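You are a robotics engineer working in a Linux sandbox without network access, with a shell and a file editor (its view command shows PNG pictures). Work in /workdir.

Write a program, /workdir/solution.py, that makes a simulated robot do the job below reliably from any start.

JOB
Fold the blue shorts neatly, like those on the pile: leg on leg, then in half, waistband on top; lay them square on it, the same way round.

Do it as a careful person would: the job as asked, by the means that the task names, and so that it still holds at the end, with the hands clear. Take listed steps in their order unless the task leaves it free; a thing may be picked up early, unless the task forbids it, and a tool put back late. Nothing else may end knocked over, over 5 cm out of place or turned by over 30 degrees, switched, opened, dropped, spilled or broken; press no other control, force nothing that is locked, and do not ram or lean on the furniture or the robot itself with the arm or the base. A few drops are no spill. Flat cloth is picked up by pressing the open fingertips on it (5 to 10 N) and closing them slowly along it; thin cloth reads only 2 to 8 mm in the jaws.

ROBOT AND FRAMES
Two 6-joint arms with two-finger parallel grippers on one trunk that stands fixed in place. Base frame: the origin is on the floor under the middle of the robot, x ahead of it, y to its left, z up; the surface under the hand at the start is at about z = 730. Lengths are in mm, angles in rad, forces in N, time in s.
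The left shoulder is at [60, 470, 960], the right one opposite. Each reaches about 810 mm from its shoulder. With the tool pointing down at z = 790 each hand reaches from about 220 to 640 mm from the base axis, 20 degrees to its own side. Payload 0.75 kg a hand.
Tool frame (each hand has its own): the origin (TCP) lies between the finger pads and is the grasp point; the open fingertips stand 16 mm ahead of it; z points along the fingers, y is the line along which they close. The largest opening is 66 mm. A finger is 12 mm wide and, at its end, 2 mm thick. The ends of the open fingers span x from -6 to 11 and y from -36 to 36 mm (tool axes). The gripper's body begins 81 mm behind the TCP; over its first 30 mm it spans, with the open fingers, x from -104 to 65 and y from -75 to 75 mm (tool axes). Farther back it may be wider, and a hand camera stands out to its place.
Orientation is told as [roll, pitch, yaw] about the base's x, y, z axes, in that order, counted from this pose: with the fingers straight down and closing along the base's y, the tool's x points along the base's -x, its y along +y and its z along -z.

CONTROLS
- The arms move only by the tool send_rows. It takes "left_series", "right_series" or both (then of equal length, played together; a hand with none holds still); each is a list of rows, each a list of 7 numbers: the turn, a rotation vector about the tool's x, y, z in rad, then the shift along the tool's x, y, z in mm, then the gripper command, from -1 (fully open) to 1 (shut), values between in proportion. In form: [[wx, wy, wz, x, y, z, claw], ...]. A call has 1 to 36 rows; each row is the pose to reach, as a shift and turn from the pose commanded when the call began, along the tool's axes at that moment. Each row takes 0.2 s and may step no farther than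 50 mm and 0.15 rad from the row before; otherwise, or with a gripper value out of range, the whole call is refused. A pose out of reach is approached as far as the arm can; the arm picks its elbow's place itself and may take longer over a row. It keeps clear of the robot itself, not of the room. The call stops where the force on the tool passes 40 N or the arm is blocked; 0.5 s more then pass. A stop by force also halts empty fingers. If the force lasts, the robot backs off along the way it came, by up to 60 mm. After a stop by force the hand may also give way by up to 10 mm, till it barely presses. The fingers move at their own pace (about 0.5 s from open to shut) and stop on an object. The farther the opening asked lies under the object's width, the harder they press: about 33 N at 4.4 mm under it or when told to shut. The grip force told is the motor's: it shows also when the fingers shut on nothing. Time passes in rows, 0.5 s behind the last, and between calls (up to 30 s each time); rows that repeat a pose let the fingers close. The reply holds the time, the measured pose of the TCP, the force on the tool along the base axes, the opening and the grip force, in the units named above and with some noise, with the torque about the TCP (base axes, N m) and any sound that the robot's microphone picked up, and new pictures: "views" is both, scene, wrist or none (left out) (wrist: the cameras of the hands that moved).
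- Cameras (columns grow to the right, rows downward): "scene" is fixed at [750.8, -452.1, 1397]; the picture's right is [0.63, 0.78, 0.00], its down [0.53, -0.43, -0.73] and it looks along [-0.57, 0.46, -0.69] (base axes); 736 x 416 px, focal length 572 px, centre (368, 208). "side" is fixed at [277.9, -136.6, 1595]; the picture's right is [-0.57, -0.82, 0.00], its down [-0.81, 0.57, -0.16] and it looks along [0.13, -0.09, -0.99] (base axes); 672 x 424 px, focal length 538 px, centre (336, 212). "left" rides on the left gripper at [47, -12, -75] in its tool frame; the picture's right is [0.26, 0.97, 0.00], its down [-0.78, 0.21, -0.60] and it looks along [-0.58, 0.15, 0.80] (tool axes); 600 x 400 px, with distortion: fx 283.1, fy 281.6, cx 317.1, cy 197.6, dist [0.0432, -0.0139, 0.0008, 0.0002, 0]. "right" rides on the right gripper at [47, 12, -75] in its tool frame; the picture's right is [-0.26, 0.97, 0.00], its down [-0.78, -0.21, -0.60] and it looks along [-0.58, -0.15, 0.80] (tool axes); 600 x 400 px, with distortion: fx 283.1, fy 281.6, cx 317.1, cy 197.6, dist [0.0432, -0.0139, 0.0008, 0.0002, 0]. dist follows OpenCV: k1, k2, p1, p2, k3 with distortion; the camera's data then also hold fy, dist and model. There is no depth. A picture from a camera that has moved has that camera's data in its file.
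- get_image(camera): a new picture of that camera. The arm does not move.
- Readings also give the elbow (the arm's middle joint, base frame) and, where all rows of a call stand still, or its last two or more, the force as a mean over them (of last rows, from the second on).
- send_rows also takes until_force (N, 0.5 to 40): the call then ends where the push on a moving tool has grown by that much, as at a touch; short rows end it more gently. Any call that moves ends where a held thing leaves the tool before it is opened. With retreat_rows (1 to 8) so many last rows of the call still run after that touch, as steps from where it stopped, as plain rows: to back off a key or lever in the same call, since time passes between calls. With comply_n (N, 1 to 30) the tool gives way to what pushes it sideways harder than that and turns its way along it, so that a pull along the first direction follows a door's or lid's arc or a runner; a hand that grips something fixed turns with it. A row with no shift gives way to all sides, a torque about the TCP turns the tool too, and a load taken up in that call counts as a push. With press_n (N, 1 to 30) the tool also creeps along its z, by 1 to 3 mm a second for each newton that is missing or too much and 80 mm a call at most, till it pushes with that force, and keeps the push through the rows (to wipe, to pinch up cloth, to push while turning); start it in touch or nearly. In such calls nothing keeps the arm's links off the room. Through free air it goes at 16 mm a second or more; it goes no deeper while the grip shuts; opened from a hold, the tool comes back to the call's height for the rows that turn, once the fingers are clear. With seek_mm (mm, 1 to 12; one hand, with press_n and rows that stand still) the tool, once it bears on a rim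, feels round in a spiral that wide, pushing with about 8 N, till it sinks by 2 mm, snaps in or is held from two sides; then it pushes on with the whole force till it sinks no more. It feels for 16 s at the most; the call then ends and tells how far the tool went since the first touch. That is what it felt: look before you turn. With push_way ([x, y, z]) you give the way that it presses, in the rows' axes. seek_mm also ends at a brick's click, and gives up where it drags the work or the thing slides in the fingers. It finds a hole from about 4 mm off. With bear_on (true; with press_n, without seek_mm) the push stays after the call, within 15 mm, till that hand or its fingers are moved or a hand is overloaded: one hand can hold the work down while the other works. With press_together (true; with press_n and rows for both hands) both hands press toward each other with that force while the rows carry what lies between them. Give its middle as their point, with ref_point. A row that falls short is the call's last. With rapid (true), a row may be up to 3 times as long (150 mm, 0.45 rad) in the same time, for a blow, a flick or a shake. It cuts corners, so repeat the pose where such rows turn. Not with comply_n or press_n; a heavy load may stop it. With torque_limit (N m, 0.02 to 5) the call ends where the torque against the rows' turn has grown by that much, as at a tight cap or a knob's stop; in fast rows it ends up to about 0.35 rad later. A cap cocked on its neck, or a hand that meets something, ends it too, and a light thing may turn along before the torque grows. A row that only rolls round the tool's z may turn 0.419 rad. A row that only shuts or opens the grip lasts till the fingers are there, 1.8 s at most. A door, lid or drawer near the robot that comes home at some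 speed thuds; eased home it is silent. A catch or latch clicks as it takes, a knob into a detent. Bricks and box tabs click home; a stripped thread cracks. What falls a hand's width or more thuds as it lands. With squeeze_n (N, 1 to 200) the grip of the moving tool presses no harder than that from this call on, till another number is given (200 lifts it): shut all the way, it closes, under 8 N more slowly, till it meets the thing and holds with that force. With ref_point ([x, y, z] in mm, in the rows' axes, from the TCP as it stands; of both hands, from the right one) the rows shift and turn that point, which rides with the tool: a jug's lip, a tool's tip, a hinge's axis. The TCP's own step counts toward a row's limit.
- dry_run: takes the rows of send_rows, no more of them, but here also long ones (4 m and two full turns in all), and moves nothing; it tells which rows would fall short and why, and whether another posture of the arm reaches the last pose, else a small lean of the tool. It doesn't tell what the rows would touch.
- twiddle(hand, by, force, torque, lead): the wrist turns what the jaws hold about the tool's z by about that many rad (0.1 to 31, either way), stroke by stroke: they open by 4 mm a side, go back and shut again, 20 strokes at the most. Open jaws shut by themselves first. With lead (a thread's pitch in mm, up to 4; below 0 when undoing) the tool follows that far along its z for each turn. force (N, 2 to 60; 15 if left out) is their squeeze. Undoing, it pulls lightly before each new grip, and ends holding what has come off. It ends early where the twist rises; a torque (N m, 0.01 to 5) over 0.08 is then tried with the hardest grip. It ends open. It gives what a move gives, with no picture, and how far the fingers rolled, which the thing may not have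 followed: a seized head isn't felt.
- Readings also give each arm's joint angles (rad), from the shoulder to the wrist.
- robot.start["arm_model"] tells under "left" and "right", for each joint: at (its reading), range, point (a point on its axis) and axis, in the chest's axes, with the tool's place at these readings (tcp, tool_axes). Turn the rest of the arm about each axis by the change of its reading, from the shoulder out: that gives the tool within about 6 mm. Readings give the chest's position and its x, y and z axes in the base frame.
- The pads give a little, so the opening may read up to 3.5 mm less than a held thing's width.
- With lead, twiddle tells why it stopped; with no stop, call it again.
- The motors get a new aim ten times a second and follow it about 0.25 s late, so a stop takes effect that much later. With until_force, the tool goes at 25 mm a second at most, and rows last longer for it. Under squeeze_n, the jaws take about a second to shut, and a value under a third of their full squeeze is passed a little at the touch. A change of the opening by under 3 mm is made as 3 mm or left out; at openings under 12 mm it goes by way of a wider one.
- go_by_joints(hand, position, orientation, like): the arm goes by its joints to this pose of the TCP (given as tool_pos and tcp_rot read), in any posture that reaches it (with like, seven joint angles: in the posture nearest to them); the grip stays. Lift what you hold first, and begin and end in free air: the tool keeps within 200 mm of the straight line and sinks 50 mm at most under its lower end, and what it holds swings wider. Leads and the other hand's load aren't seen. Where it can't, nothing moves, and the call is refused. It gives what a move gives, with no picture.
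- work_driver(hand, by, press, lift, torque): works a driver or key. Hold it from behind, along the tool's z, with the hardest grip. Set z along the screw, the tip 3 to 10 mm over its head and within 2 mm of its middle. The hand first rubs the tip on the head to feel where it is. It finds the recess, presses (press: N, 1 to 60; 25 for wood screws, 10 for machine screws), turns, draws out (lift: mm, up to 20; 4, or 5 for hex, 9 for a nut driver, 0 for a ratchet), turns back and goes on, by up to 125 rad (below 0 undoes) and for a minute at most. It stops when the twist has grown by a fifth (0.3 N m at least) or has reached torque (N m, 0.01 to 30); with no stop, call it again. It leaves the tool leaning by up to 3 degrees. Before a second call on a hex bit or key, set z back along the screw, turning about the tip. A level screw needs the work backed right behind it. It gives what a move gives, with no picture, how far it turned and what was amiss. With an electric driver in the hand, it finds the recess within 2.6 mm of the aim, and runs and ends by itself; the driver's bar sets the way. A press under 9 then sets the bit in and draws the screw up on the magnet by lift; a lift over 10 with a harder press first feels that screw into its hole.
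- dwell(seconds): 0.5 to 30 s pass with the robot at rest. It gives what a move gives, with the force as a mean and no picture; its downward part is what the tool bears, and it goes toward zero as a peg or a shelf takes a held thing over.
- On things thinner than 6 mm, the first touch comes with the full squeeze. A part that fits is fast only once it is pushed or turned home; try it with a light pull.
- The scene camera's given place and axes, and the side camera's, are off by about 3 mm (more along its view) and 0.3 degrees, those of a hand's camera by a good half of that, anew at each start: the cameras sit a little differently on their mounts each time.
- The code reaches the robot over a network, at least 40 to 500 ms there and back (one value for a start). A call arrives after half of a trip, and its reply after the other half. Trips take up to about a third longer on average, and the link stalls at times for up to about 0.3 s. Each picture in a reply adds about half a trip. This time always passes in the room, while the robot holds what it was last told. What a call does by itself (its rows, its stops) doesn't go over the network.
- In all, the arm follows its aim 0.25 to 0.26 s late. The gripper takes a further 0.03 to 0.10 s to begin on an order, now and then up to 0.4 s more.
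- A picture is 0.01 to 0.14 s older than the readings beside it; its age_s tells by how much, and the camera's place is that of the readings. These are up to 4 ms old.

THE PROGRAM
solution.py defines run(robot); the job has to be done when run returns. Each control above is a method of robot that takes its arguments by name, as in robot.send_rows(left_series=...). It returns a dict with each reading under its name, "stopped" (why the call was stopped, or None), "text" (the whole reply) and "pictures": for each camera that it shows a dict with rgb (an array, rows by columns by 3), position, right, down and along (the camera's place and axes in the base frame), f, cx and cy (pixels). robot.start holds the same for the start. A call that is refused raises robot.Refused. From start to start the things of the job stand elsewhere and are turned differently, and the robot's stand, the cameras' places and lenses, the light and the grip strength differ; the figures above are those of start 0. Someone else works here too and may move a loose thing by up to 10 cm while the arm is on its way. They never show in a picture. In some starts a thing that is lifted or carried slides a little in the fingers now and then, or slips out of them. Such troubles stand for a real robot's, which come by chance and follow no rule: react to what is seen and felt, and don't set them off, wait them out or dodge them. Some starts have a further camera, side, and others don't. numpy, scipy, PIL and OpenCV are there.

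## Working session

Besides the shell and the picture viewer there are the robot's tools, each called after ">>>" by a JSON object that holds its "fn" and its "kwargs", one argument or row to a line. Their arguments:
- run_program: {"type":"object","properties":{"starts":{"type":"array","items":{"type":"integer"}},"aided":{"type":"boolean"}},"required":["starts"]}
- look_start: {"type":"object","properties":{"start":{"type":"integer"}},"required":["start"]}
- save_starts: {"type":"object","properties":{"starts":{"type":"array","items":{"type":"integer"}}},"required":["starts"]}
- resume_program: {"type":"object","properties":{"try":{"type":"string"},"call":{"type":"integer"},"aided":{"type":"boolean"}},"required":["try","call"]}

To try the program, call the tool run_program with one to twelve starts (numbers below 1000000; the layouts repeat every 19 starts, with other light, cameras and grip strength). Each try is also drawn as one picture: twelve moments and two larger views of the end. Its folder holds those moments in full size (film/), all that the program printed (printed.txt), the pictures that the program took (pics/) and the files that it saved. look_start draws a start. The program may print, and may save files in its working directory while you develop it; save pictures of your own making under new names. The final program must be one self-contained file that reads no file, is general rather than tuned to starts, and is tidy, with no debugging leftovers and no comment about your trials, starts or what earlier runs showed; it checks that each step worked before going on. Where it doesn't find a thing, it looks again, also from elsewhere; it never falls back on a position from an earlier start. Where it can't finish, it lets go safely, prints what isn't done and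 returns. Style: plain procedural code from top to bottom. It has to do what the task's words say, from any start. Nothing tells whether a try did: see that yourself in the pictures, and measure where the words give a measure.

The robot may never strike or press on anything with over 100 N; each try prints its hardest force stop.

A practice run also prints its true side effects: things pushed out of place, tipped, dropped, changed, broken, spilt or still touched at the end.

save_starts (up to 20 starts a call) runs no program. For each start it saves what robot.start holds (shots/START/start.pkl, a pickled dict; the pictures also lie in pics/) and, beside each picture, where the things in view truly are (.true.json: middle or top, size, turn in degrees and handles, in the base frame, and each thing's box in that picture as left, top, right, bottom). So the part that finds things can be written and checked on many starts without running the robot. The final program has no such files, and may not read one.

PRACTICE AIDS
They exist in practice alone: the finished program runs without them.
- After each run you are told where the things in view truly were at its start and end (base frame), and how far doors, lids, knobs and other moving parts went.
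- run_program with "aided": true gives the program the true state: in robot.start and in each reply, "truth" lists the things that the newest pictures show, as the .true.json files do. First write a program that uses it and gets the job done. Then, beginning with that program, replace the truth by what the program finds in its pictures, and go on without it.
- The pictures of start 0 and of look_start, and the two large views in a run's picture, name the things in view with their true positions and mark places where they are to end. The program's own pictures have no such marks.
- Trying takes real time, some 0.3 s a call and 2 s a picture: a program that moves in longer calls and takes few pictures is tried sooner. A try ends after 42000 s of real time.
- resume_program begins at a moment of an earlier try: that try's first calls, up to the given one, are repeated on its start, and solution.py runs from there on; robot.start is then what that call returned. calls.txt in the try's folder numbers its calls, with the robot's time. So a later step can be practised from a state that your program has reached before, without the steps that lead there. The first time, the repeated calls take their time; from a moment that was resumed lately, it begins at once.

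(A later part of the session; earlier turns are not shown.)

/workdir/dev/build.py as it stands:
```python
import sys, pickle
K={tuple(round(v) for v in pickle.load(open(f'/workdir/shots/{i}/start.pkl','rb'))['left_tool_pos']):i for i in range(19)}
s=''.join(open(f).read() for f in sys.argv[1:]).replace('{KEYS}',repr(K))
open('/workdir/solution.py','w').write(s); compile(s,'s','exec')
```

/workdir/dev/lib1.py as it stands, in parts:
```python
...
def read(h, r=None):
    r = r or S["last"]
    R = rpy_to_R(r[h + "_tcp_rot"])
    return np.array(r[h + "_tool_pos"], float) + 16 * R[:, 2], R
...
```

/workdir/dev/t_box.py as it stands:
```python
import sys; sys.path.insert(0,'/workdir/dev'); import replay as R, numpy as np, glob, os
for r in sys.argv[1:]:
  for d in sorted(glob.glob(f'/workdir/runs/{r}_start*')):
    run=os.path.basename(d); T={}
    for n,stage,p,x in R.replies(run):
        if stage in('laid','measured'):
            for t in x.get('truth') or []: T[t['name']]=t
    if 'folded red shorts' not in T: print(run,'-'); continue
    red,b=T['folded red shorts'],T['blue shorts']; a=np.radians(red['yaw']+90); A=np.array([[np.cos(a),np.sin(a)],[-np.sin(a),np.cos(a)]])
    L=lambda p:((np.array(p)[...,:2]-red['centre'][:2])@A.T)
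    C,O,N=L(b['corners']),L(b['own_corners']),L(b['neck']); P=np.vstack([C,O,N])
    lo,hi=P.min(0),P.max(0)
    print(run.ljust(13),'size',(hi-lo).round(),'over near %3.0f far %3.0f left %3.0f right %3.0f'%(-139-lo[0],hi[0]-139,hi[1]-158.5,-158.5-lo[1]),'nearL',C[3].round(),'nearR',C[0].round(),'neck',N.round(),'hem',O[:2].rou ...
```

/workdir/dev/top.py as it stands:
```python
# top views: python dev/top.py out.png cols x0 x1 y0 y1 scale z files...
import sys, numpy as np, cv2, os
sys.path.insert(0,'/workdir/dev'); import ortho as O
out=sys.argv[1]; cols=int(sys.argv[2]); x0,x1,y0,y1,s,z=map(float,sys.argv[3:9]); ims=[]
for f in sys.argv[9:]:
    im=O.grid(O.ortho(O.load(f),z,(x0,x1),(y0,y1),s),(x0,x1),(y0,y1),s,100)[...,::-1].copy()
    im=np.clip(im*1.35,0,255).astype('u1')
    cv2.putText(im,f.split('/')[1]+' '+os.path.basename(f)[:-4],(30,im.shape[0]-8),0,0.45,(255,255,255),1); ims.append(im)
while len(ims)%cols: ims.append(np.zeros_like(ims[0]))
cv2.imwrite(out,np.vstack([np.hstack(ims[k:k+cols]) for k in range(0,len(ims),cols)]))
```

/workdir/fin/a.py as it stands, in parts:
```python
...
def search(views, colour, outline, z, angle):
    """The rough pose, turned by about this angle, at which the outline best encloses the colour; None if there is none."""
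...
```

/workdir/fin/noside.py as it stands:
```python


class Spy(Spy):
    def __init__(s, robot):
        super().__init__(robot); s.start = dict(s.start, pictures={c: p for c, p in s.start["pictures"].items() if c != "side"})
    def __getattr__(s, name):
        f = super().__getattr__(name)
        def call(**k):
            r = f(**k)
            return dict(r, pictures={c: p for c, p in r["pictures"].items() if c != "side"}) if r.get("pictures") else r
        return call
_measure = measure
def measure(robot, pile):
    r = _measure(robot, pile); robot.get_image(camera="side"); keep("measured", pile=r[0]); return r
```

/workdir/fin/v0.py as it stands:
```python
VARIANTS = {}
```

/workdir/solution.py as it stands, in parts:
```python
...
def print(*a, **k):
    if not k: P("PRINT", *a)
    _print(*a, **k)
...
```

```bash
cd /workdir; cp fin/a.py fin/a_043.py; cp fin/b.py fin/b_043.py; python dev/build.py fin/a.py fin/b.py fin/log.py fin/v0.py fin/noside.py
```

```text
(no output)
```

>>> {"fn": "run_program", "kwargs": {
  "starts": [210,213,214,220,227,228,229,230,231,235,237,238],
  "aided": true
}}

```text
start 210: the program ran to its end; ended at 236 s after 103 calls; force stops 0; side effects: none; picture: runs/043_start210/film.png
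truly, at the start (base frame, mm): blue shorts middle [420.0, 82.0, 733.0], its own corners (two of the hem, then the upper outer ends) [[181.0, 398.0, 737.0], [183.0, -236.0, 736.0], [662.0, -115.0, 737.0], [660.0, 278.0, 741.0]], the middle of its top edge [662.0, 83.0, 732.0], 100% lying open; folded red shorts middle [361.0, -463.0, 754.0], turned -93.0 degrees
truly, at the end (base frame, mm): blue shorts middle [339.0, -448.0, 771.0], its own corners (two of the hem, then the upper outer ends) [[391.0, -605.0, 763.0], [420.0, -626.0, 757.0], [489.0, -519.0, 765.0], [487.0, -498.0, 788.0]], the middle of its top edge [496.0, -319.0, 763.0], 32% lying open; folded red shorts middle [348.0, -469.0, 754.0], turned -92.0 degrees; folded grey shorts middle [339.0, -474.0, 738.0], turned -94.0 degrees; short hedge middle [357.0, 590.0, 746.0], turned -93.0 degrees; short hedge middle [305.0, 595.0, 746.0], turned -92.0 degrees

start 213: the program ran to its end; ended at 256 s after 99 calls; force stops 0; side effects: none; picture: runs/043_start213/film.png
truly, at the start (base frame, mm): blue shorts middle [428.0, 40.0, 733.0], its own corners (two of the hem, then the upper outer ends) [[190.0, 357.0, 736.0], [190.0, -277.0, 736.0], [670.0, -158.0, 737.0], [669.0, 235.0, 740.0]], the middle of its top edge [670.0, 40.0, 732.0], 100% lying open
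truly, at the end (base frame, mm): blue shorts middle [348.0, -452.0, 772.0], its own corners (two of the hem, then the upper outer ends) [[408.0, -629.0, 763.0], [428.0, -630.0, 771.0], [483.0, -513.0, 765.0], [490.0, -506.0, 783.0]], the middle of its top edge [489.0, -321.0, 766.0], 30% lying open; folded red shorts middle [355.0, -483.0, 754.0], turned -92.0 degrees; folded grey shorts middle [349.0, -493.0, 738.0], turned -92.0 degrees; short hedge middle [355.0, 595.0, 746.0], turned -92.0 degrees; short hedge middle [407.0, 590.0, 746.0], turned -93.0 degrees; short hedge middle [459.0, 600.0, 746.0], turned -88.0 degrees; short hedge middle [511.0, 592.0, 746.0], turned -88.0 degrees

start 214: the program ran to its end; ended at 240 s after 101 calls; force stops 0; side effects: none; picture: runs/043_start214/film.png
truly, at the start (base frame, mm): blue shorts middle [446.0, 57.0, 733.0], its own corners (two of the hem, then the upper outer ends) [[210.0, 375.0, 737.0], [207.0, -259.0, 736.0], [686.0, -143.0, 737.0], [688.0, 250.0, 741.0]], the middle of its top edge [688.0, 56.0, 732.0], 100% lying open; folded red shorts middle [383.0, -555.0, 754.0], turned -91.0 degrees; folded grey shorts middle [375.0, -555.0, 738.0], turned -93.0 degrees
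truly, at the end (base frame, mm): blue shorts middle [374.0, -542.0, 771.0], its own corners (two of the hem, then the upper outer ends) [[438.0, -708.0, 763.0], [455.0, -721.0, 762.0], [517.0, -615.0, 764.0], [530.0, -586.0, 782.0]], the middle of its top edge [526.0, -417.0, 761.0], 32% lying open; folded red shorts middle [381.0, -559.0, 754.0], turned -91.0 degrees; folded grey shorts middle [371.0, -570.0, 738.0], turned -93.0 degrees; short hedge middle [355.0, 545.0, 746.0], turned -92.0 degrees; short hedge middle [407.0, 540.0, 746.0], turned -93.0 degrees

start 220: the program ran to its end; ended at 206 s after 92 calls; force stops 0; side effects: none; picture: runs/043_start220/film.png
truly, at the start (base frame, mm): blue shorts middle [428.0, -10.0, 733.0], its own corners (two of the hem, then the upper outer ends) [[190.0, 307.0, 736.0], [190.0, -327.0, 736.0], [670.0, -208.0, 737.0], [669.0, 185.0, 740.0]], the middle of its top edge [670.0, -10.0, 732.0], 100% lying open
truly, at the end (base frame, mm): blue shorts middle [416.0, -501.0, 772.0], its own corners (two of the hem, then the upper outer ends) [[488.0, -673.0, 763.0], [514.0, -667.0, 762.0], [566.0, -548.0, 765.0], [563.0, -545.0, 783.0]], the middle of its top edge [552.0, -355.0, 771.0], 31% lying open; folded red shorts middle [431.0, -521.0, 754.0], turned -83.0 degrees; short hedge middle [355.0, 545.0, 746.0], turned -92.0 degrees; short hedge middle [407.0, 540.0, 746.0], turned -93.0 degrees; folded grey shorts middle [425.0, -525.0, 738.0], turned -85.0 degrees; short hedge middle [459.0, 550.0, 746.0], turned -88.0 degrees

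start 227: the program ran to its end; ended at 203 s after 102 calls; force stops 0; side effects: none; picture: runs/043_start227/film.png
truly, at the start (base frame, mm): blue shorts middle [451.0, -1.0, 733.0], its own corners (two of the hem, then the upper outer ends) [[236.0, 332.0, 736.0], [192.0, -301.0, 736.0], [678.0, -216.0, 737.0], [705.0, 176.0, 741.0]], the middle of its top edge [692.0, -18.0, 732.0], 100% lying open
truly, at the end (base frame, mm): blue shorts middle [389.0, -582.0, 771.0], its own corners (two of the hem, then the upper outer ends) [[450.0, -749.0, 760.0], [461.0, -760.0, 770.0], [517.0, -675.0, 765.0], [520.0, -658.0, 784.0]], the middle of its top edge [549.0, -478.0, 764.0], 30% lying open; folded red shorts middle [390.0, -603.0, 754.0], turned -96.0 degrees; short hedge middle [355.0, 495.0, 746.0], turned -92.0 degrees; short hedge middle [407.0, 490.0, 746.0], turned -93.0 degrees; folded grey shorts middle [384.0, -604.0, 738.0], turned -97.0 degrees; short hedge middle [459.0, 500.0, 746.0], turned -88.0 degrees; short hedge middle [511.0, 492.0, 746.0], turned -88.0 degrees; short hedge middle [563.0, 502.0, 746.0], turned -91.0 degrees; short hedge middle [615.0, 495.0, 746.0], turned -88.0 degrees

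start 228: the program ran to its end; ended at 222 s after 89 calls; force stops 0; side effects: none; picture: runs/043_start228/film.png
truly, at the start (base frame, mm): blue shorts middle [478.0, -110.0, 733.0], its own corners (two of the hem, then the upper outer ends) [[240.0, 207.0, 736.0], [240.0, -427.0, 736.0], [720.0, -308.0, 737.0], [719.0, 85.0, 740.0]], the middle of its top edge [720.0, -110.0, 732.0], 100% lying open; folded red shorts middle [492.0, -614.0, 754.0], turned -86.0 degrees; folded grey shorts middle [485.0, -614.0, 738.0], turned -89.0 degrees; short hedge middle [405.0, 445.0, 746.0], turned -92.0 degrees
truly, at the end (base frame, mm): blue shorts middle [475.0, -610.0, 772.0], its own corners (two of the hem, then the upper outer ends) [[524.0, -777.0, 762.0], [551.0, -781.0, 764.0], [632.0, -667.0, 765.0], [624.0, -666.0, 786.0]], the middle of its top edge [629.0, -476.0, 776.0], 31% lying open; folded red shorts middle [492.0, -617.0, 754.0], turned -87.0 degrees; folded grey shorts middle [484.0, -623.0, 738.0], turned -89.0 degrees; short hedge middle [561.0, 442.0, 746.0], turned -88.0 degrees

start 229: the program ran to its end; ended at 190 s after 93 calls; force stops 0; side effects: none; picture: runs/043_start229/film.png
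truly, at the start (base frame, mm): blue shorts middle [420.0, 82.0, 733.0], its own corners (two of the hem, then the upper outer ends) [[181.0, 398.0, 737.0], [183.0, -236.0, 736.0], [662.0, -115.0, 737.0], [660.0, 277.0, 741.0]], the middle of its top edge [662.0, 83.0, 732.0], 100% lying open; folded red shorts middle [361.0, -463.0, 754.0], turned -93.0 degrees; folded grey shorts middle [353.0, -461.0, 738.0], turned -95.0 degrees
truly, at the end (base frame, mm): blue shorts middle [350.0, -448.0, 772.0], its own corners (two of the hem, then the upper outer ends) [[418.0, -615.0, 762.0], [430.0, -629.0, 766.0], [487.0, -519.0, 765.0], [486.0, -507.0, 790.0]], the middle of its top edge [502.0, -323.0, 770.0], 30% lying open; folded red shorts middle [360.0, -467.0, 754.0], turned -92.0 degrees; folded grey shorts middle [350.0, -475.0, 738.0], turned -94.0 degrees; short hedge middle [357.0, 590.0, 746.0], turned -93.0 degrees; short hedge middle [305.0, 595.0, 746.0], turned -92.0 degrees; short hedge middle [409.0, 600.0, 746.0], turned -88.0 degrees; short hedge middle [461.0, 592.0, 746.0], turned -88.0 degrees; short hedge middle [513.0, 602.0, 746.0], turned -91.0 degrees

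start 230: the program ran to its end; ended at 217 s after 103 calls; force stops 0; side effects: none; picture: runs/043_start230/film.png
truly, at the start (base frame, mm): blue shorts middle [428.0, -110.0, 733.0], its own corners (two of the hem, then the upper outer ends) [[190.0, 207.0, 736.0], [190.0, -427.0, 736.0], [670.0, -308.0, 737.0], [669.0, 85.0, 740.0]], the middle of its top edge [670.0, -110.0, 732.0], 100% lying open; folded red shorts middle [383.0, -641.0, 754.0], turned -90.0 degrees; folded grey shorts middle [375.0, -642.0, 738.0], turned -93.0 degrees
truly, at the end (base frame, mm): blue shorts middle [372.0, -617.0, 771.0], its own corners (two of the hem, then the upper outer ends) [[433.0, -784.0, 764.0], [446.0, -798.0, 771.0], [513.0, -688.0, 765.0], [518.0, -677.0, 784.0]], the middle of its top edge [527.0, -490.0, 764.0], 31% lying open; folded red shorts middle [379.0, -642.0, 754.0], turned -91.0 degrees; folded grey shorts middle [368.0, -651.0, 738.0], turned -93.0 degrees

start 231: the program ran to its end; ended at 205 s after 92 calls; force stops 0; side effects: none; picture: runs/043_start231/film.png
truly, at the start (base frame, mm): blue shorts middle [428.0, -60.0, 733.0], its own corners (two of the hem, then the upper outer ends) [[190.0, 257.0, 736.0], [190.0, -377.0, 736.0], [670.0, -258.0, 737.0], [669.0, 135.0, 740.0]], the middle of its top edge [670.0, -60.0, 732.0], 100% lying open
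truly, at the end (base frame, mm): blue shorts middle [393.0, -541.0, 771.0], its own corners (two of the hem, then the upper outer ends) [[465.0, -715.0, 761.0], [478.0, -719.0, 768.0], [528.0, -609.0, 765.0], [530.0, -597.0, 784.0]], the middle of its top edge [536.0, -412.0, 768.0], 30% lying open; folded red shorts middle [401.0, -568.0, 754.0], turned -91.0 degrees; short hedge middle [355.0, 495.0, 746.0], turned -92.0 degrees; short hedge middle [407.0, 490.0, 746.0], turned -93.0 degrees; folded grey shorts middle [391.0, -578.0, 738.0], turned -93.0 degrees; short hedge middle [459.0, 500.0, 746.0], turned -88.0 degrees; short hedge middle [511.0, 492.0, 746.0], turned -88.0 degrees; short hedge middle [563.0, 502.0, 746.0], turned -91.0 degrees

start 235: the program ran to its end; ended at 221 s after 93 calls; force stops 0; side effects: none; picture: runs/043_start235/film.png
truly, at the start (base frame, mm): blue shorts middle [428.0, -60.0, 733.0], its own corners (two of the hem, then the upper outer ends) [[190.0, 257.0, 736.0], [190.0, -377.0, 736.0], [670.0, -258.0, 737.0], [669.0, 135.0, 740.0]], the middle of its top edge [670.0, -60.0, 732.0], 100% lying open
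truly, at the end (base frame, mm): blue shorts middle [397.0, -547.0, 772.0], its own corners (two of the hem, then the upper outer ends) [[437.0, -722.0, 764.0], [470.0, -713.0, 760.0], [539.0, -628.0, 768.0], [541.0, -621.0, 782.0]], the middle of its top edge [562.0, -436.0, 772.0], 31% lying open; folded red shorts middle [408.0, -573.0, 754.0], turned -98.0 degrees; folded grey shorts middle [401.0, -572.0, 738.0], turned -101.0 degrees

start 237: the program ran to its end; ended at 204 s after 102 calls; force stops 0; side effects: none; picture: runs/043_start237/film.png
truly, at the start (base frame, mm): blue shorts middle [428.0, 40.0, 733.0], its own corners (two of the hem, then the upper outer ends) [[190.0, 357.0, 736.0], [190.0, -277.0, 736.0], [670.0, -158.0, 737.0], [669.0, 235.0, 740.0]], the middle of its top edge [670.0, 40.0, 732.0], 100% lying open
truly, at the end (base frame, mm): blue shorts middle [396.0, -443.0, 771.0], its own corners (two of the hem, then the upper outer ends) [[461.0, -620.0, 761.0], [484.0, -622.0, 770.0], [544.0, -498.0, 763.0], [539.0, -491.0, 784.0]], the middle of its top edge [535.0, -304.0, 769.0], 31% lying open; folded red shorts middle [405.0, -463.0, 754.0], turned -89.0 degrees; folded grey shorts middle [396.0, -473.0, 738.0], turned -91.0 degrees

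start 238: the program ran to its end; ended at 207 s after 102 calls; force stops 0; side effects: none; picture: runs/043_start238/film.png
truly, at the start (base frame, mm): blue shorts middle [428.0, 40.0, 733.0], its own corners (two of the hem, then the upper outer ends) [[190.0, 357.0, 736.0], [190.0, -277.0, 736.0], [670.0, -158.0, 737.0], [669.0, 235.0, 740.0]], the middle of its top edge [670.0, 40.0, 732.0], 100% lying open; short hedge middle [407.0, 590.0, 746.0], turned -93.0 degrees; short hedge middle [355.0, 595.0, 746.0], turned -92.0 degrees
truly, at the end (base frame, mm): blue shorts middle [367.0, -474.0, 771.0], its own corners (two of the hem, then the upper outer ends) [[449.0, -636.0, 764.0], [477.0, -633.0, 760.0], [522.0, -512.0, 763.0], [523.0, -499.0, 780.0]], the middle of its top edge [494.0, -316.0, 762.0], 31% lying open; folded red shorts middle [379.0, -491.0, 754.0], turned -82.0 degrees; folded grey shorts middle [374.0, -495.0, 738.0], turned -83.0 degrees; short hedge middle [355.0, 595.0, 746.0], turned -92.0 degrees; short hedge middle [407.0, 590.0, 746.0], turned -93.0 degrees; short hedge middle [459.0, 600.0, 746.0], turned -88.0 degrees; short hedge middle [511.0, 592.0, 746.0], turned -88.0 degrees
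```

```bash
cd /workdir; for d in runs/043_start*; do echo "$(basename $d): $(cat $d/printed.txt | tr '\n' ' ') $(grep ^OVER $d/log.txt | tr '\n' ' ')"; done; python dev/t_box.py 043; python dev/t_pinch.py 43 | cut -c1-200; python dev/t_inset.py 43; cat dev/tops.sh; dev/tops.sh 043 210 213 214 220 227 228 229 230 231 235 237 238
```

```text
043_start210:  OVER [('near', 8), ('far', 5), ('left', -6), ('right', -10)] OVER [('near', 7), ('far', 0), ('left', -2), ('right', -1)] 
043_start213:  OVER [('near', -2), ('far', -6), ('left', 14), ('right', -9)] 
043_start214:  OVER [('near', -2), ('far', 4), ('left', -8), ('right', -7)] OVER [('near', -7), ('far', 11), ('left', -6), ('right', 2)] 
043_start220:  OVER [('near', 7), ('far', -1), ('left', 0), ('right', 0)] 
043_start227:  OVER [('near', -8), ('far', 7), ('left', -2), ('right', -15)] OVER [('near', -10), ('far', 6), ('left', -2), ('right', -6)] 
043_start228:  OVER [('near', 5), ('far', 10), ('left', -13), ('right', 8)] 
043_start229:  OVER [('near', -2), ('far', 1), ('left', -1), ('right', 3)] 
043_start230:  OVER [('near', 1), ('far', 4), ('left', -3), ('right', -15)] OVER [('near', -3), ('far', 5), ('left', 0), ('right', -4)] 
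043_start231:  OVER [('near', -2), ('far', -5), ('left', 2), ('right', -6)] 
043_start235:  OVER [('near', 2), ('far', 2), ('left', -2), ('right', -9)] 
043_start237:  OVER [('near', 1), ('far', -4), ('left', -1), ('right', 6)] 
043_start238:  OVER [('near', 3), ('far', 3), ('left', -10), ('right', -5)] OVER [('near', 1), ('far', 0), ('left', -8), ('right', 0)] 
043_start210  size [273. 312.] over near -10 far   5 left  -0 right  -4 nearL [-129.  147.] nearR [-127. -118.] neck [143. 155.] hem [[48.0, -134.0], [77.0, -154.0]] waist [[143.0, -45.0], [140.0, -24.0]] top 794.0 mid [-10.  21.]
043_start213  size [270. 311.] over near  -5 far  -3 left   8 right -14 nearL [-109.  162.] nearR [-134. -105.] neck [128. 167.] hem [[58.0, -144.0], [78.0, -144.0]] waist [[129.0, -26.0], [136.0, -18.0]] top 797.0 mid [-8. 31.]
043_start214  size [275. 313.] over near -13 far  10 left  -6 right   2 nearL [143. 153.] nearR [-126.  143.] neck [142. 145.] hem [[60.0, -148.0], [77.0, -161.0]] waist [[137.0, -54.0], [149.0, -24.0]] top 792.0 mid [-7. 17.]
043_start220  size [284. 312.] over near   5 far   1 left  -4 right  -1 nearL [140. 150.] nearR [-118.  155.] neck [140. 150.] hem [[38.0, -158.0], [65.0, -155.0]] waist [[131.0, -43.0], [128.0, -40.0]] top 798.0 mid [-12.  22.]
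043_start227  size [275. 299.] over near -10 far   7 left  -8 right -10 nearL [-117.  151.] nearR [-129. -105.] neck [145. 141.] hem [[75.0, -139.0], [87.0, -149.0]] waist [[134.0, -58.0], [135.0, -41.0]] top 792.0 mid [-3. 21.]
043_start228  size [284. 305.] over near   1 far   5 left -20 right   8 nearL [144. 134.] nearR [-132.  138.] neck [144. 134.] hem [[24.0, -161.0], [50.0, -167.0]] waist [[137.0, -57.0], [129.0, -56.0]] top 803.0 mid [-17.   8.]
043_start229  size [270. 315.] over near  -6 far  -2 left  -3 right   1 nearL [-122.  156.] nearR [-133. -105.] neck [137. 149.] hem [[63.0, -146.0], [76.0, -159.0]] waist [[129.0, -48.0], [127.0, -36.0]] top 794.0 mid [-11.  19.]
043_start230  size [281. 309.] over near  -4 far   6 left  -4 right  -4 nearL [-125.  151.] nearR [-135. -102.] neck [145. 155.] hem [[56.0, -141.0], [70.0, -155.0]] waist [[135.0, -44.0], [140.0, -33.0]] top 796.0 mid [-7. 25.]
043_start231  size [267. 311.] over near  -6 far  -5 left   3 right  -9 nearL [-113.  161.] nearR [-133. -104.] neck [132. 158.] hem [[67.0, -146.0], [80.0, -150.0]] waist [[128.0, -39.0], [129.0, -27.0]] top 797.0 mid [-8. 27.]
043_start235  size [280. 301.] over near   3 far  -1 left  -1 right -15 nearL [-142.  138.] nearR [-122. -128.] neck [133. 157.] hem [[49.0, -144.0], [81.0, -130.0]] waist [[137.0, -36.0], [138.0, -29.0]] top 801.0 mid [-15.  24.]
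043_start237  size [275. 317.] over near  -2 far  -1 left  -2 right   2 nearL [133. 157.] nearR [-118.  156.] neck [133. 157.] hem [[53.0, -158.0], [76.0, -160.0]] waist [[138.0, -37.0], [133.0, -30.0]] top 792.0 mid [-9. 20.]
043_start238  size [277. 312.] over near  -4 far   2 left  -1 right  -4 nearL [140. 157.] nearR [-135.  138.] neck [138. 157.] hem [[49.0, -153.0], [77.0, -154.0]] waist [[139.0, -41.0], [141.0, -28.0]] top 796.0 mid [-10.  19.]
043_start210  out(lower) hem  11 waist   5 off [-8.9  0.4]    tipy-edge   -1 tilt 37 roll 6.4 w 6.6/20  shut dx [16 18] | z 839 w 6.4/20  dx [58 50] dy [3 2]
043_start213  out(lower) hem  11 waist   6 off [-9.   5.3]    tipy-edge    3 tilt 47 roll 5.9 w 7.0/15  shut dx [13 14] | z 838 w 6.5/14  dx [54 49] dy [-6 -4]
043_start214  out(lower) hem   7 waist  14 off [-11.2   1.1]  tipy-edge    2 tilt 48 roll 6.2 w 6.2/25  shut dx [12 13] | z 839 w 5.9/24  dx [71 62] dy [-14 -10]
043_start220  out(lower) hem   4 waist   5 off [-7.9  4.7]    tipy-edge   -1 tilt 46 roll 5.9 w 7.4/18  shut dx [13 11] | z 838 w 7.2/17  dx [68 61] dy [-21 -16]
043_start227  out(lower) hem   9 waist  12 off [-9.6  1.3]    tipy-edge    3 tilt 40 roll 6.1 w 7.8/13  shut dx [13 13] | z 842 w 7.0/10  dx [67 60] dy [-12  -6]
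043_start228  out(lower) hem   6 waist   6 off [-7.8  5.9]    tipy-edge    7 tilt 47 roll 5.9 w 6.3/13  shut dx [21 17] | z 837 w 6.1/13  dx [76 66] dy [-14 -11]
043_start229  out(lower) hem   0 waist   4 off [-7.1  2.5]    tipy-edge   -0 tilt 35 roll 6.1 w 7.4/22  shut dx [16 11] | z 838 w 7.0/21  dx [52 49] dy [-4 -3]
043_start230  out(lower) hem  -1 waist   2 off [-0.4  3.1]    tipy-edge   -3 tilt 44 roll 5.7 w 8.4/11  shut dx [12  9] | z 843 w 8.2/10  dx [52 50] dy [0 2]
043_start231  out(lower) hem   3 waist   4 off [-3.6  0.4]    tipy-edge    0 tilt 34 roll 6.1 w 6.7/20  shut dx [10 10] | z 841 w 6.5/19  dx [54 52] dy [-5 -2]
043_start235  out(lower) hem   1 waist   6 off [-7.3  2.1]    tipy-edge    2 tilt 38 roll 5.6 w 7.2/16  shut dx [14 14] | z 841 w 7.0/15  dx [59 55] dy [0 6]
043_start237  out(lower) hem  10 waist   1 off [-8.7  7.4]    tipy-edge    4 tilt 41 roll 6.0 w 7.9/11  shut dx [14 14] | z 844 w 7.6/10  dx [66 67] dy [-8 -7]
043_start238  out(lower) hem   3 waist   3 off [-8.1  5.6]    tipy-edge    6 tilt 47 roll 6.0 w 7.6/16  shut dx [18 16] | z 841 w 7.3/16  dx [57 49] dy [1 6]
043_start210 | r x 663 hand-low  -38 z 748 d  0 tilt 16 F 3.0  tail  22 corner-hand  -4,  4 carry  28 diff  11 | l x 556 hand-low  -20 z 745 d  0 tilt 0  F 1.0  tail  24 corner-hand  -9, 13 carry  12 diff   8
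043_start213 | r x 662 hand-low  -40 z 746 d -1 tilt 16 F 2.2  tail  15 corner-hand  -2,  2 carry  32 diff   7 | l x 548 hand-low  -18 z 745 d  1 tilt 0  F 1.1  tail  25 corner-hand -11, 11 carry   7 diff  11
043_start214 | r x 672 hand-low  -34 z 746 d  0 tilt 18 F 1.5  tail  26 corner-hand  -4, 12 carry  24 diff  10 | l x 554 hand-low  -19 z 745 d  1 tilt 0  F 1.7  tail  26 corner-hand -11,  7 carry   3 diff  16
043_start220 | r x 662 hand-low  -37 z 746 d -1 tilt 15 F 1.2  tail  23 corner-hand  -6,  8 carry  36 diff   2 | l x 541 hand-low  -20 z 746 d  1 tilt 0  F 1.3  tail  23 corner-hand  -8,  8 carry  13 diff   7
043_start227 | r x 660 hand-low  -36 z 745 d  0 tilt 14 F 1.5  tail  19 corner-hand  -2,  8 carry  29 diff   8 | l x 551 hand-low  -21 z 745 d  0 tilt 0  F 1.8  tail  20 corner-hand  -8, 11 carry  11 diff  10
043_start228 | r x 661 hand-low  -34 z 745 d -1 tilt 14 F 2.1  tail  22 corner-hand  -7, 12 carry  30 diff   5 | l x 554 hand-low  -16 z 745 d  0 tilt 0  F 1.6  tail  23 corner-hand -11, 11 carry   8 diff   8
043_start229 | r x 661 hand-low  -37 z 748 d  0 tilt 16 F 2.0  tail  23 corner-hand  -5,  7 carry  38 diff  -1 | l x 550 hand-low  -19 z 746 d  1 tilt 0  F 1.2  tail  24 corner-hand  -9,  9 carry  12 diff   7
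043_start230 | r x 663 hand-low  -38 z 746 d  0 tilt 14 F 2.2  tail  23 corner-hand   0,  8 carry  41 diff  -2 | l x 550 hand-low  -21 z 745 d  1 tilt 0  F 2.5  tail  21 corner-hand  -7,  9 carry  15 diff   6
043_start231 | r x 655 hand-low  -42 z 744 d -1 tilt 14 F 2.0  tail  21 corner-hand  -5,  6 carry  37 diff   5 | l x 540 hand-low  -26 z 745 d  0 tilt 0  F 1.9  tail  21 corner-hand  -3, 12 carry  18 diff   8
043_start235 | r x 667 hand-low  -40 z 748 d  0 tilt 17 F 2.6  tail  23 corner-hand   0,  9 carry  39 diff   1 | l x 544 hand-low  -34 z 745 d -2 tilt 0  F 1.2  tail  19 corner-hand   4, 14 carry  24 diff  10
043_start237 | r x 663 hand-low  -28 z 747 d  0 tilt 18 F 1.6  tail  20 corner-hand  -8,  0 carry  20 diff   9 | l x 549 hand-low  -11 z 746 d  1 tilt 0  F 1.5  tail  27 corner-hand -15, 12 carry   5 diff   6
043_start238 | r x 661 hand-low  -37 z 746 d -1 tilt 16 F 2.4  tail  25 corner-hand  -3,  8 carry  35 diff   2 | l x 548 hand-low  -26 z 746 d -1 tilt 0  F 2.3  tail  19 corner-hand  -4, 11 carry  21 diff   6
#!/bin/bash
# top views of the laid packets of a run: dev/tops.sh 026 starts...
r=$1; shift; fs=""
for k in "$@"; do
f=$(python - <<PY
import sys,glob; sys.path.insert(0,'/workdir/dev'); import replay as R
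run='${r}_start$k'
rs=R.replies(run)
import pickle
n0=pickle.load(open(f'/workdir/runs/{run}/measured.pkl','rb'))[2]
c=[(p,cam) for n,stage,p,x in rs for cam in x['pictures'] if n<=n0 and cam in ('side','right') and n>n0-4]
side=[q for q in c if q[1]=='side']
p,cam=(side or c)[-1]
print(f'runs/{run}/pics/{p}_{cam}.png')
PY
); fs="$fs $f"; done
python dev/top.py pics/t.png 3 180 620 -450 30 0.9 775 $fs
```

View /workdir/pics/t.png

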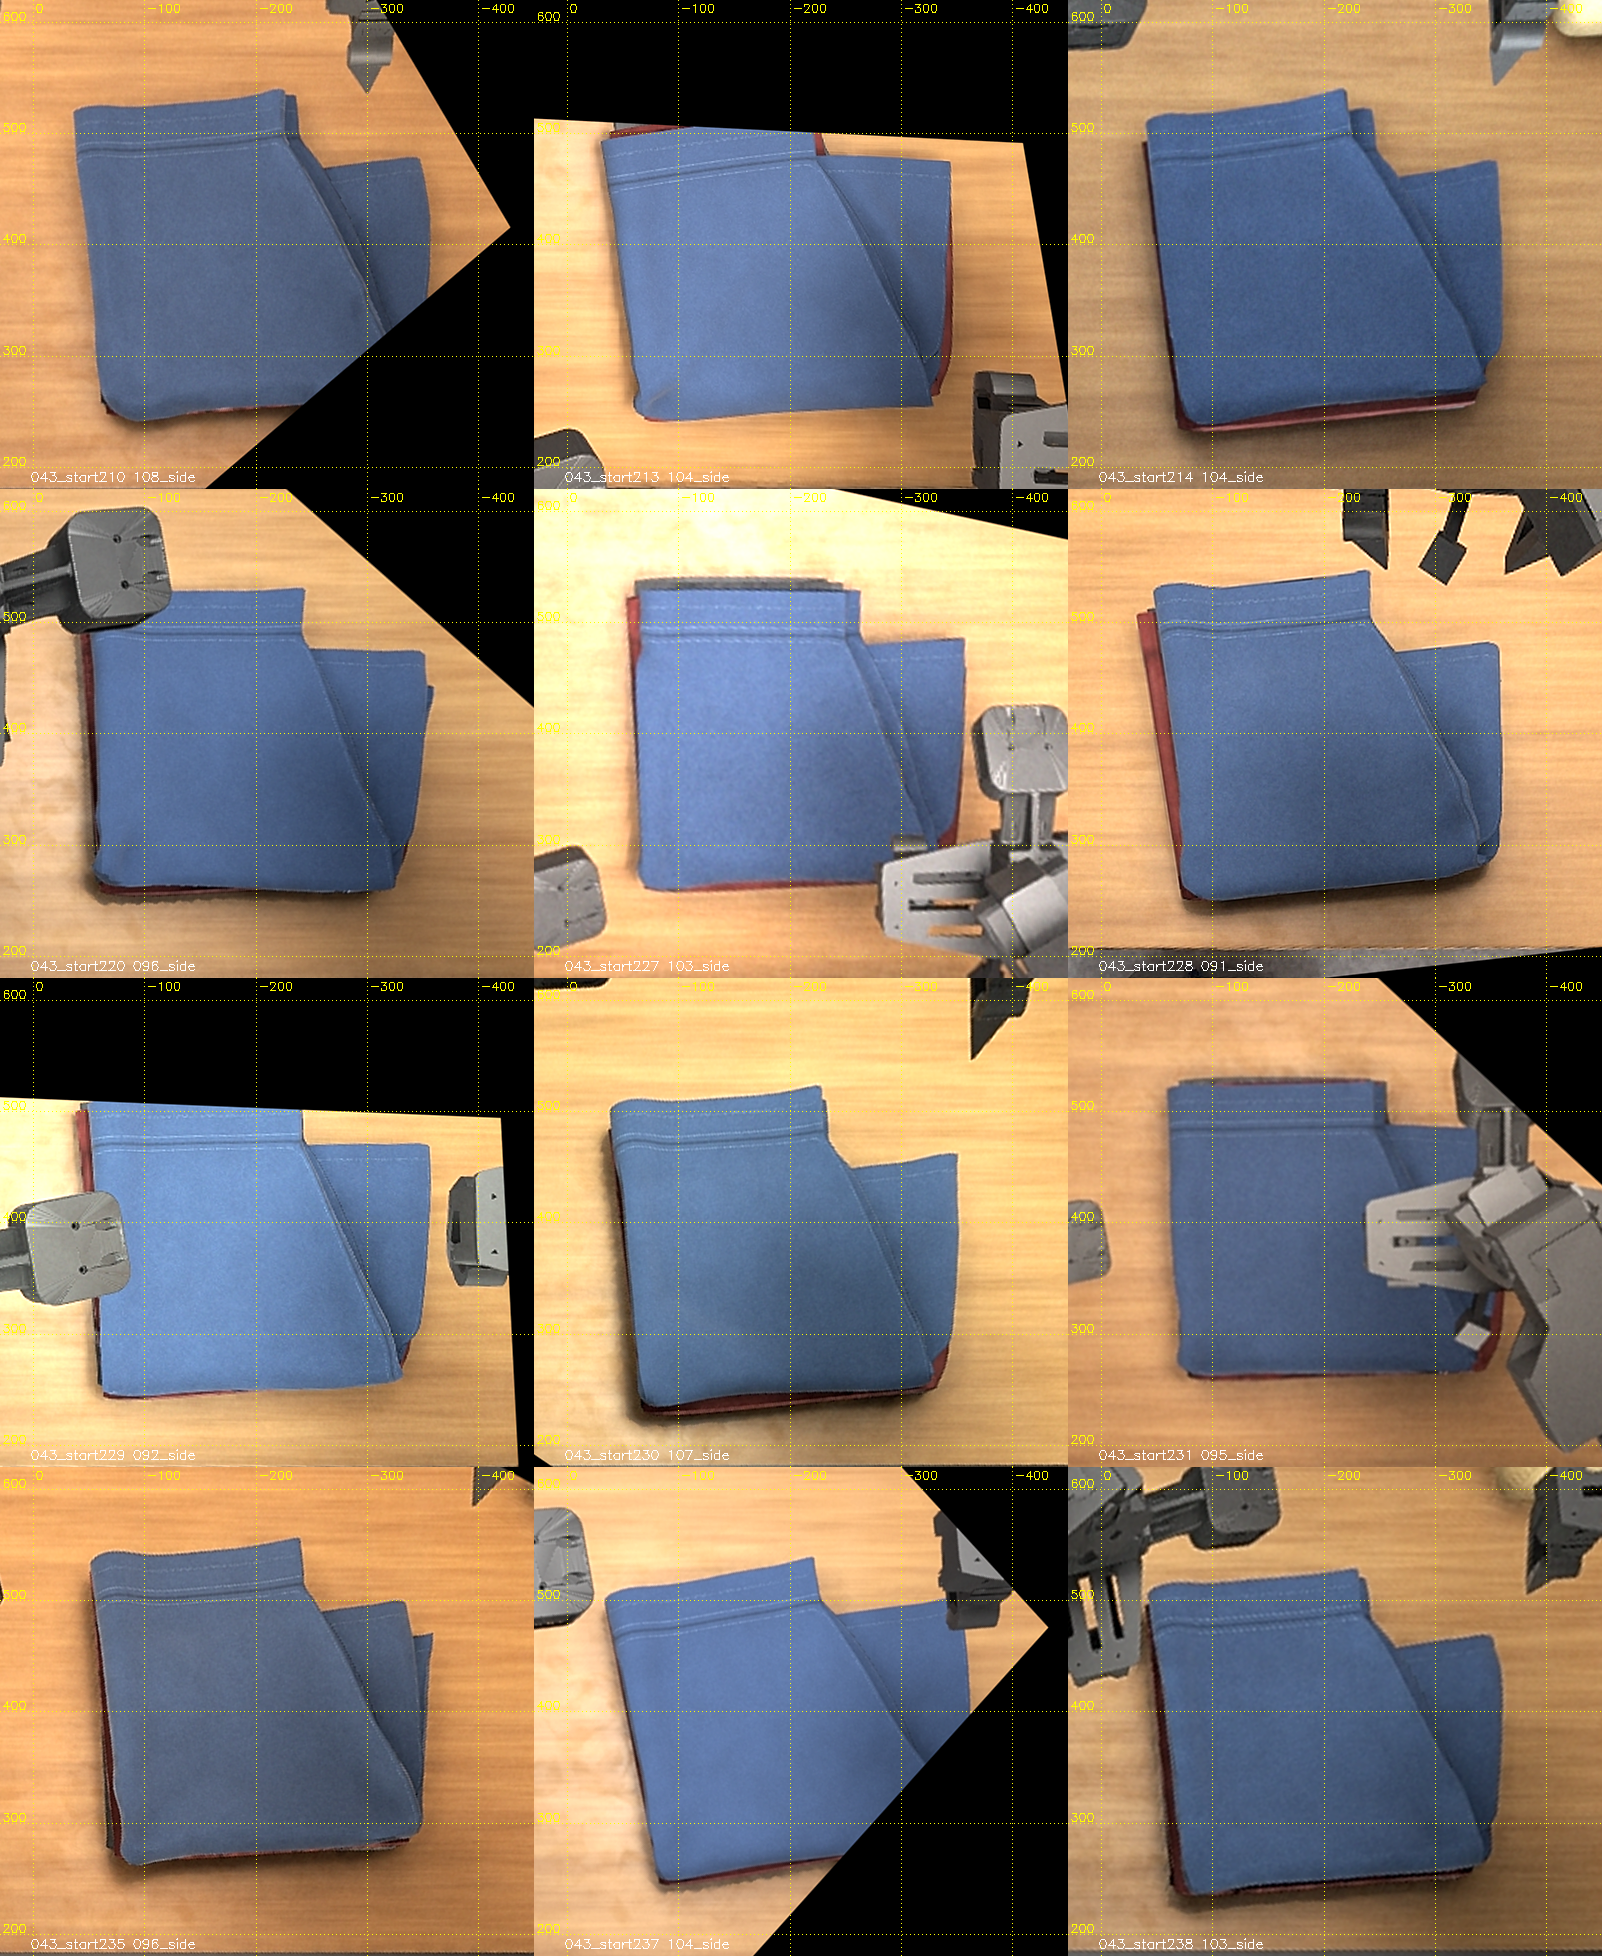

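```bash
cd /workdir; python dev/build.py fin/a.py fin/b.py; wc solution.py; awk 'length>125 {print FILENAME":"FNR": "length}' fin/a.py fin/b.py | wc -l; awk 'length>125 {print FNR": "$0}' solution.py; python -m pyflakes solution.py 2>&1 | head; python - <<'E'
import ast,re
s=open('/workdir/solution.py').read(); t=ast.parse(s)
names=[]
for n in t.body:
    if isinstance(n,(ast.FunctionDef,ast.ClassDef)): names.append(n.name)
    elif isinstance(n,ast.Assign):
        names+= [x.id for tg in n.targets for x in ast.walk(tg) if isinstance(x,ast.Name)]
print([n for n in names if len(re.findall(r'\b'+n+r'\b',s))<2])
for f in [n for n in ast.walk(t) if isinstance(n,ast.FunctionDef)]:
    used={x.id for x in ast.walk(f) if isinstance(x,ast.Name) and isinstance(x.ctx,ast.Load)}
    st={x.id for x in ast.walk(f) if isinstance(x,ast.Name) and isinstance(x.ctx,ast.Store)}|{a.arg for a in f.args.args}
    if st-used-{'_'}: print(f.name,st-used-{'_'})
E
for d in runs/043_start*; do echo -n "$(basename $d) "; grep "push_along" $d/log.txt | python3 -c "
import sys,re
o=[]
for l in sys.stdin:
    m=re.search(r'\| r \[\s*(\S+)\s+(\S+)\s+(\S+)\].*Fz=(\S+)',l)
    if not m: continue
    z=int(m.group(3))
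    o.append('|' if z>800 else f'{z-730}({float(m.group(4)):.0f})')
print(' '.join(o))"; done; grep -h PUSHED runs/043*/log.txt
```

```text
 1083  7136 53522 solution.py
23
137:     weights = [(8, (places[1] + places[2]) / 2), (4, places[2]), (7, (places[2] + places[4]) / 2), (10, tip - 120 * tool[:, 2])]
200:     lens = np.array([[picture["f"], 0, picture["cx"]], [0, picture.get("fy", picture["f"]), picture["cy"]], [0, 0, 1]], float)
277:         pose = least_squares(lambda p: outside(outline, local(p, chosen)), pose, loss="cauchy", f_scale=gate / 4, x_scale=[1, 1, 0.004]).x
296:     return least_squares(lambda s: np.r_[outside(outline, local(pose, points - s)), 0.2 * s], guess, loss="soft_l1", f_scale=scale).x
300:     """How far the blue edges round a spot lie from where the pose has them, in this hand's view; None if they aren't seen."""
317:     """Fits the errors of all cameras and joints, and the pose of the spread shorts, to the shorts' edges. Also tells the misfit."""
460:         state["trim"][hand] = (shift + np.clip(short * [0.9, 0.9, 0.7], -20, 20), turn(np.clip(twist, -0.07, 0.07)) @ rotation)
479:         move(robot, {hand: [(tip - back * tool[:, 2],) for back in (40, 40, 20, 0)] for hand, (tip, tool, _) in plans.items()}, hold=1)
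487:         lacking = max(1 - opening * abs(tool[2, 1]) / (np.linalg.norm(dip) + 1e-6), 0)     # a far reach dips that finger already
504:         paths = {hand: [(pressing(tip, tool, z + up), tool, gap) for up in rises] for hand, (tip, tool, gap) in plans.items()}
643:     return [np.r_[pivot + (start[:2] - pivot) @ axes(angle * share), start[2] + angle * share] for share in np.linspace(0, 1, count)]
712: # A corner is let go this far short: brushing it out carries it on, and the lower leg is to show, or it would escape the next pinch.
720:             goal, spots, stretch = placed(CENTRE, (615, min(105, centre + 165)), 0.77), {LEFT: (410, 105), RIGHT: (140, -185)}, 26
733:     """Pinches the near waist corner and the near hem corner. Tells the shorts' pose and how much cloth each hand has bitten."""
785:         lead_corners(robot, pose, span, lengthened(hem, free[RIGHT] - 294), lengthened(waist, free[LEFT] - 177), hold=2, views="both")
857:     tools = [pointing(pile[2] + skew + np.pi / 2, tilt, pile[2] + skew - side * np.pi / 2) for tilt in np.arange(lean, -0.3, -0.02)]
931:     """Draws the open edge, held at the spot, a little up and inward. Tells whether no leg has stayed on the table under it."""
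940:     """Pinches both ends of the line of the second fold, and lifts them. Tells the shorts' pose and the spots that are held."""
951:                 carry(robot, {hand: [(at_height(places[hand], TABLE + 140), halved[2])] for hand in HANDS}, hold=2, views="both")
961:     """Carries the shorts over the pile, hanging from their fold line, and lays them on it from the far side. Tells the pile's pose."""
968:     last = {hand: np.array([FLAP_END[hand] - LENGTH + spots[hand][0], FOLD_MIDDLE + side * half]) for hand, side in zip(HANDS, (1, -1))}
972:         carry(robot, {hand: [(at_height(world(pile, last[hand] + [ahead, 0]), PILE_TOP + up), pile[2]) for ahead, up in stations]
1021:         left, right = 10 + np.clip(-out["left"], 0, 16), 22 + np.clip(-out["right"], -10, 24)    # the arms give by the first part
python3.13: No module named pyflakes
['run']
043_start210 21(4) 2(2) 2(-3) 2(-4) | 18(2) 7(4) 4(4) 4(2) | 11(2) 8(2) 8(8) 8(4) | 13(2) 1(3) 2(-1) 4(-4) |
043_start213 24(2) 3(-1) 3(2) 3(-1) | 19(3) 3(0) 4(2) 6(2) | 5(2) 1(4) 1(-0) 2(-3) | 23(2) 2(2) 2(-2) 2(-4) |
043_start214 19(3) 3(4) 3(1) 3(-3) | 20(3) 3(-0) 3(4) 5(1) | 11(3) 1(4) 2(1) 2(-2) | 23(3) 2(2) 2(-2) 2(-5) |
043_start220 20(2) 1(2) 1(-1) 2(-4) | 21(3) 9(10) 10(5) 10(0) | 11(2) 6(6) 6(10) 6(5) | 12(3) 0(3) 0(-1) 2(-4) |
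043_start227 16(3) 1(0) 1(-6) 4(-5) | 24(3) 9(8) 10(4) 10(2) | 10(2) -2(3) -1(-4) 3(-6) | 30(2) 4(2) 4(2) 6(2) |
043_start228 18(2) -1(0) -1(-2) 3(-4) | 28(2) 9(8) 10(4) 10(3) | 2(2) 0(2) 0(-3) 5(-6) | 25(2) 7(7) 7(3) 7(4) |
043_start229 22(2) 3(0) 3(-2) 3(-0) | 18(3) 9(14) 11(3) 11(4) | 7(2) 2(4) 2(2) 2(-3) | 21(2) 1(2) 2(-2) 3(-4) |
043_start230 21(2) 3(2) 4(2) 4(-1) | 18(2) 4(4) 4(-0) 4(4) | 12(2) 2(2) 2(-2) 5(-3) | 22(2) 2(0) 2(-2) 4(-4) |
043_start231 20(3) 4(3) 4(1) 3(-1) | 21(3) 10(15) 10(9) 12(4) | 10(2) 7(8) 6(6) 7(5) | 15(2) 2(4) 2(1) 2(-2) |
043_start235 21(4) 1(-1) 1(-2) 1(-4) | 20(3) 8(11) 9(4) 9(4) | 10(2) 5(9) 5(3) 5(4) | 20(2) -1(2) 0(-2) 1(-4) |
043_start237 13(3) 4(2) 4(6) 4(1) | 18(2) 3(6) 4(6) 4(1) | 5(3) 1(7) 1(7) 1(1) | 16(2) 1(5) 1(3) 1(0) |
043_start238 22(4) 4(5) 4(4) 4(0) | 17(2) 3(5) 3(6) 7(1) | 10(4) 0(6) 0(2) 1(-1) | 21(2) 1(2) 1(-4) 4(-5) |
PUSHED from [ 222.4 -297.8   -2.3] goal [234.  -63.1   4.5] got [234.4 -59.8   5.4]
PUSHED from [243.  -60.7   5.4] goal [ 222.4 -297.8   -2.3] got [ 223.4 -307.2   -1.7]
PUSHED from [ 221.5 -326.9    2.9] goal [234.  -69.9   5.6] got [228.6 -58.7   5.8]
PUSHED from [231.6 -65.6   5.8] goal [ 221.5 -326.9    2.9] got [ 252.8 -325.1   -2.8]
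PUSHED from [ 246.7 -393.6   -1. ] goal [234.  -68.    5.2] got [229.  -65.8   6.5]
PUSHED from [231.9 -67.1   6.5] goal [ 246.7 -393.6   -1. ] got [ 248.6 -400.9   -1.9]
PUSHED from [ 277.3 -375.6    6.9] goal [255.  -61.6   3.1] got [247.4 -54.    2.9]
PUSHED from [253.8 -55.4   2.9] goal [ 277.3 -375.6    6.9] got [ 276.8 -378.9    6.9]
PUSHED from [ 277.6 -415.8   -8.7] goal [255.  -69.9   3.4] got [253.9 -61.5   2.9]
PUSHED from [252.8 -64.8   2.9] goal [ 277.6 -415.8   -8.7] got [ 266.1 -443.7   -3.2]
PUSHED from [ 344.9 -461.5    3.4] goal [255.  -60.9   3.8] got [245.8 -66.7   8.4]
PUSHED from [244.6 -68.1   8.4] goal [ 344.9 -461.5    3.4] got [ 345.  -466.4    2.8]
PUSHED from [ 226.7 -295.9   -2.9] goal [234.  -63.9   4.5] got [228.3 -56.2   3.9]
PUSHED from [233.8 -58.4   3.9] goal [ 226.7 -295.9   -2.9] got [ 250.7 -305.8   -2.9]
PUSHED from [ 241.3 -478.2   -0.6] goal [234.  -66.3   4. ] got [222.9 -62.6   5.4]
PUSHED from [226.4 -64.6   5.4] goal [ 241.3 -478.2   -0.6] got [ 242.7 -480.9   -1. ]
PUSHED from [ 263.8 -401.3   -1.4] goal [248.8 -73.6   3.9] got [250.8 -67.8   2.6]
PUSHED from [255.4 -69.4   2.6] goal [ 263.8 -401.3   -1.4] got [ 247.  -407.8    0.1]
PUSHED from [ 295.4 -386.3   -8.4] goal [255.  -73.1   4.6] got [253.1 -69.1   4.7]
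PUSHED from [254.1 -72.4   4.7] goal [ 295.4 -386.3   -8.4] got [ 289.1 -393.4   -7.6]
PUSHED from [ 268.  -302.     1.3] goal [253.  -80.6   7.4] got [245.1 -77.1   9.8]
PUSHED from [249.5 -79.1   9.8] goal [ 268.  -302.     1.3] got [ 264.7 -307.7    2.1]
PUSHED from [ 221.5 -346.8    9.4] goal [234.  -65.3   4.4] got [225.7 -60.7   5.6]
PUSHED from [233.5 -61.4   5.6] goal [ 221.5 -346.8    9.4] got [ 218.6 -353.     9.5]
```

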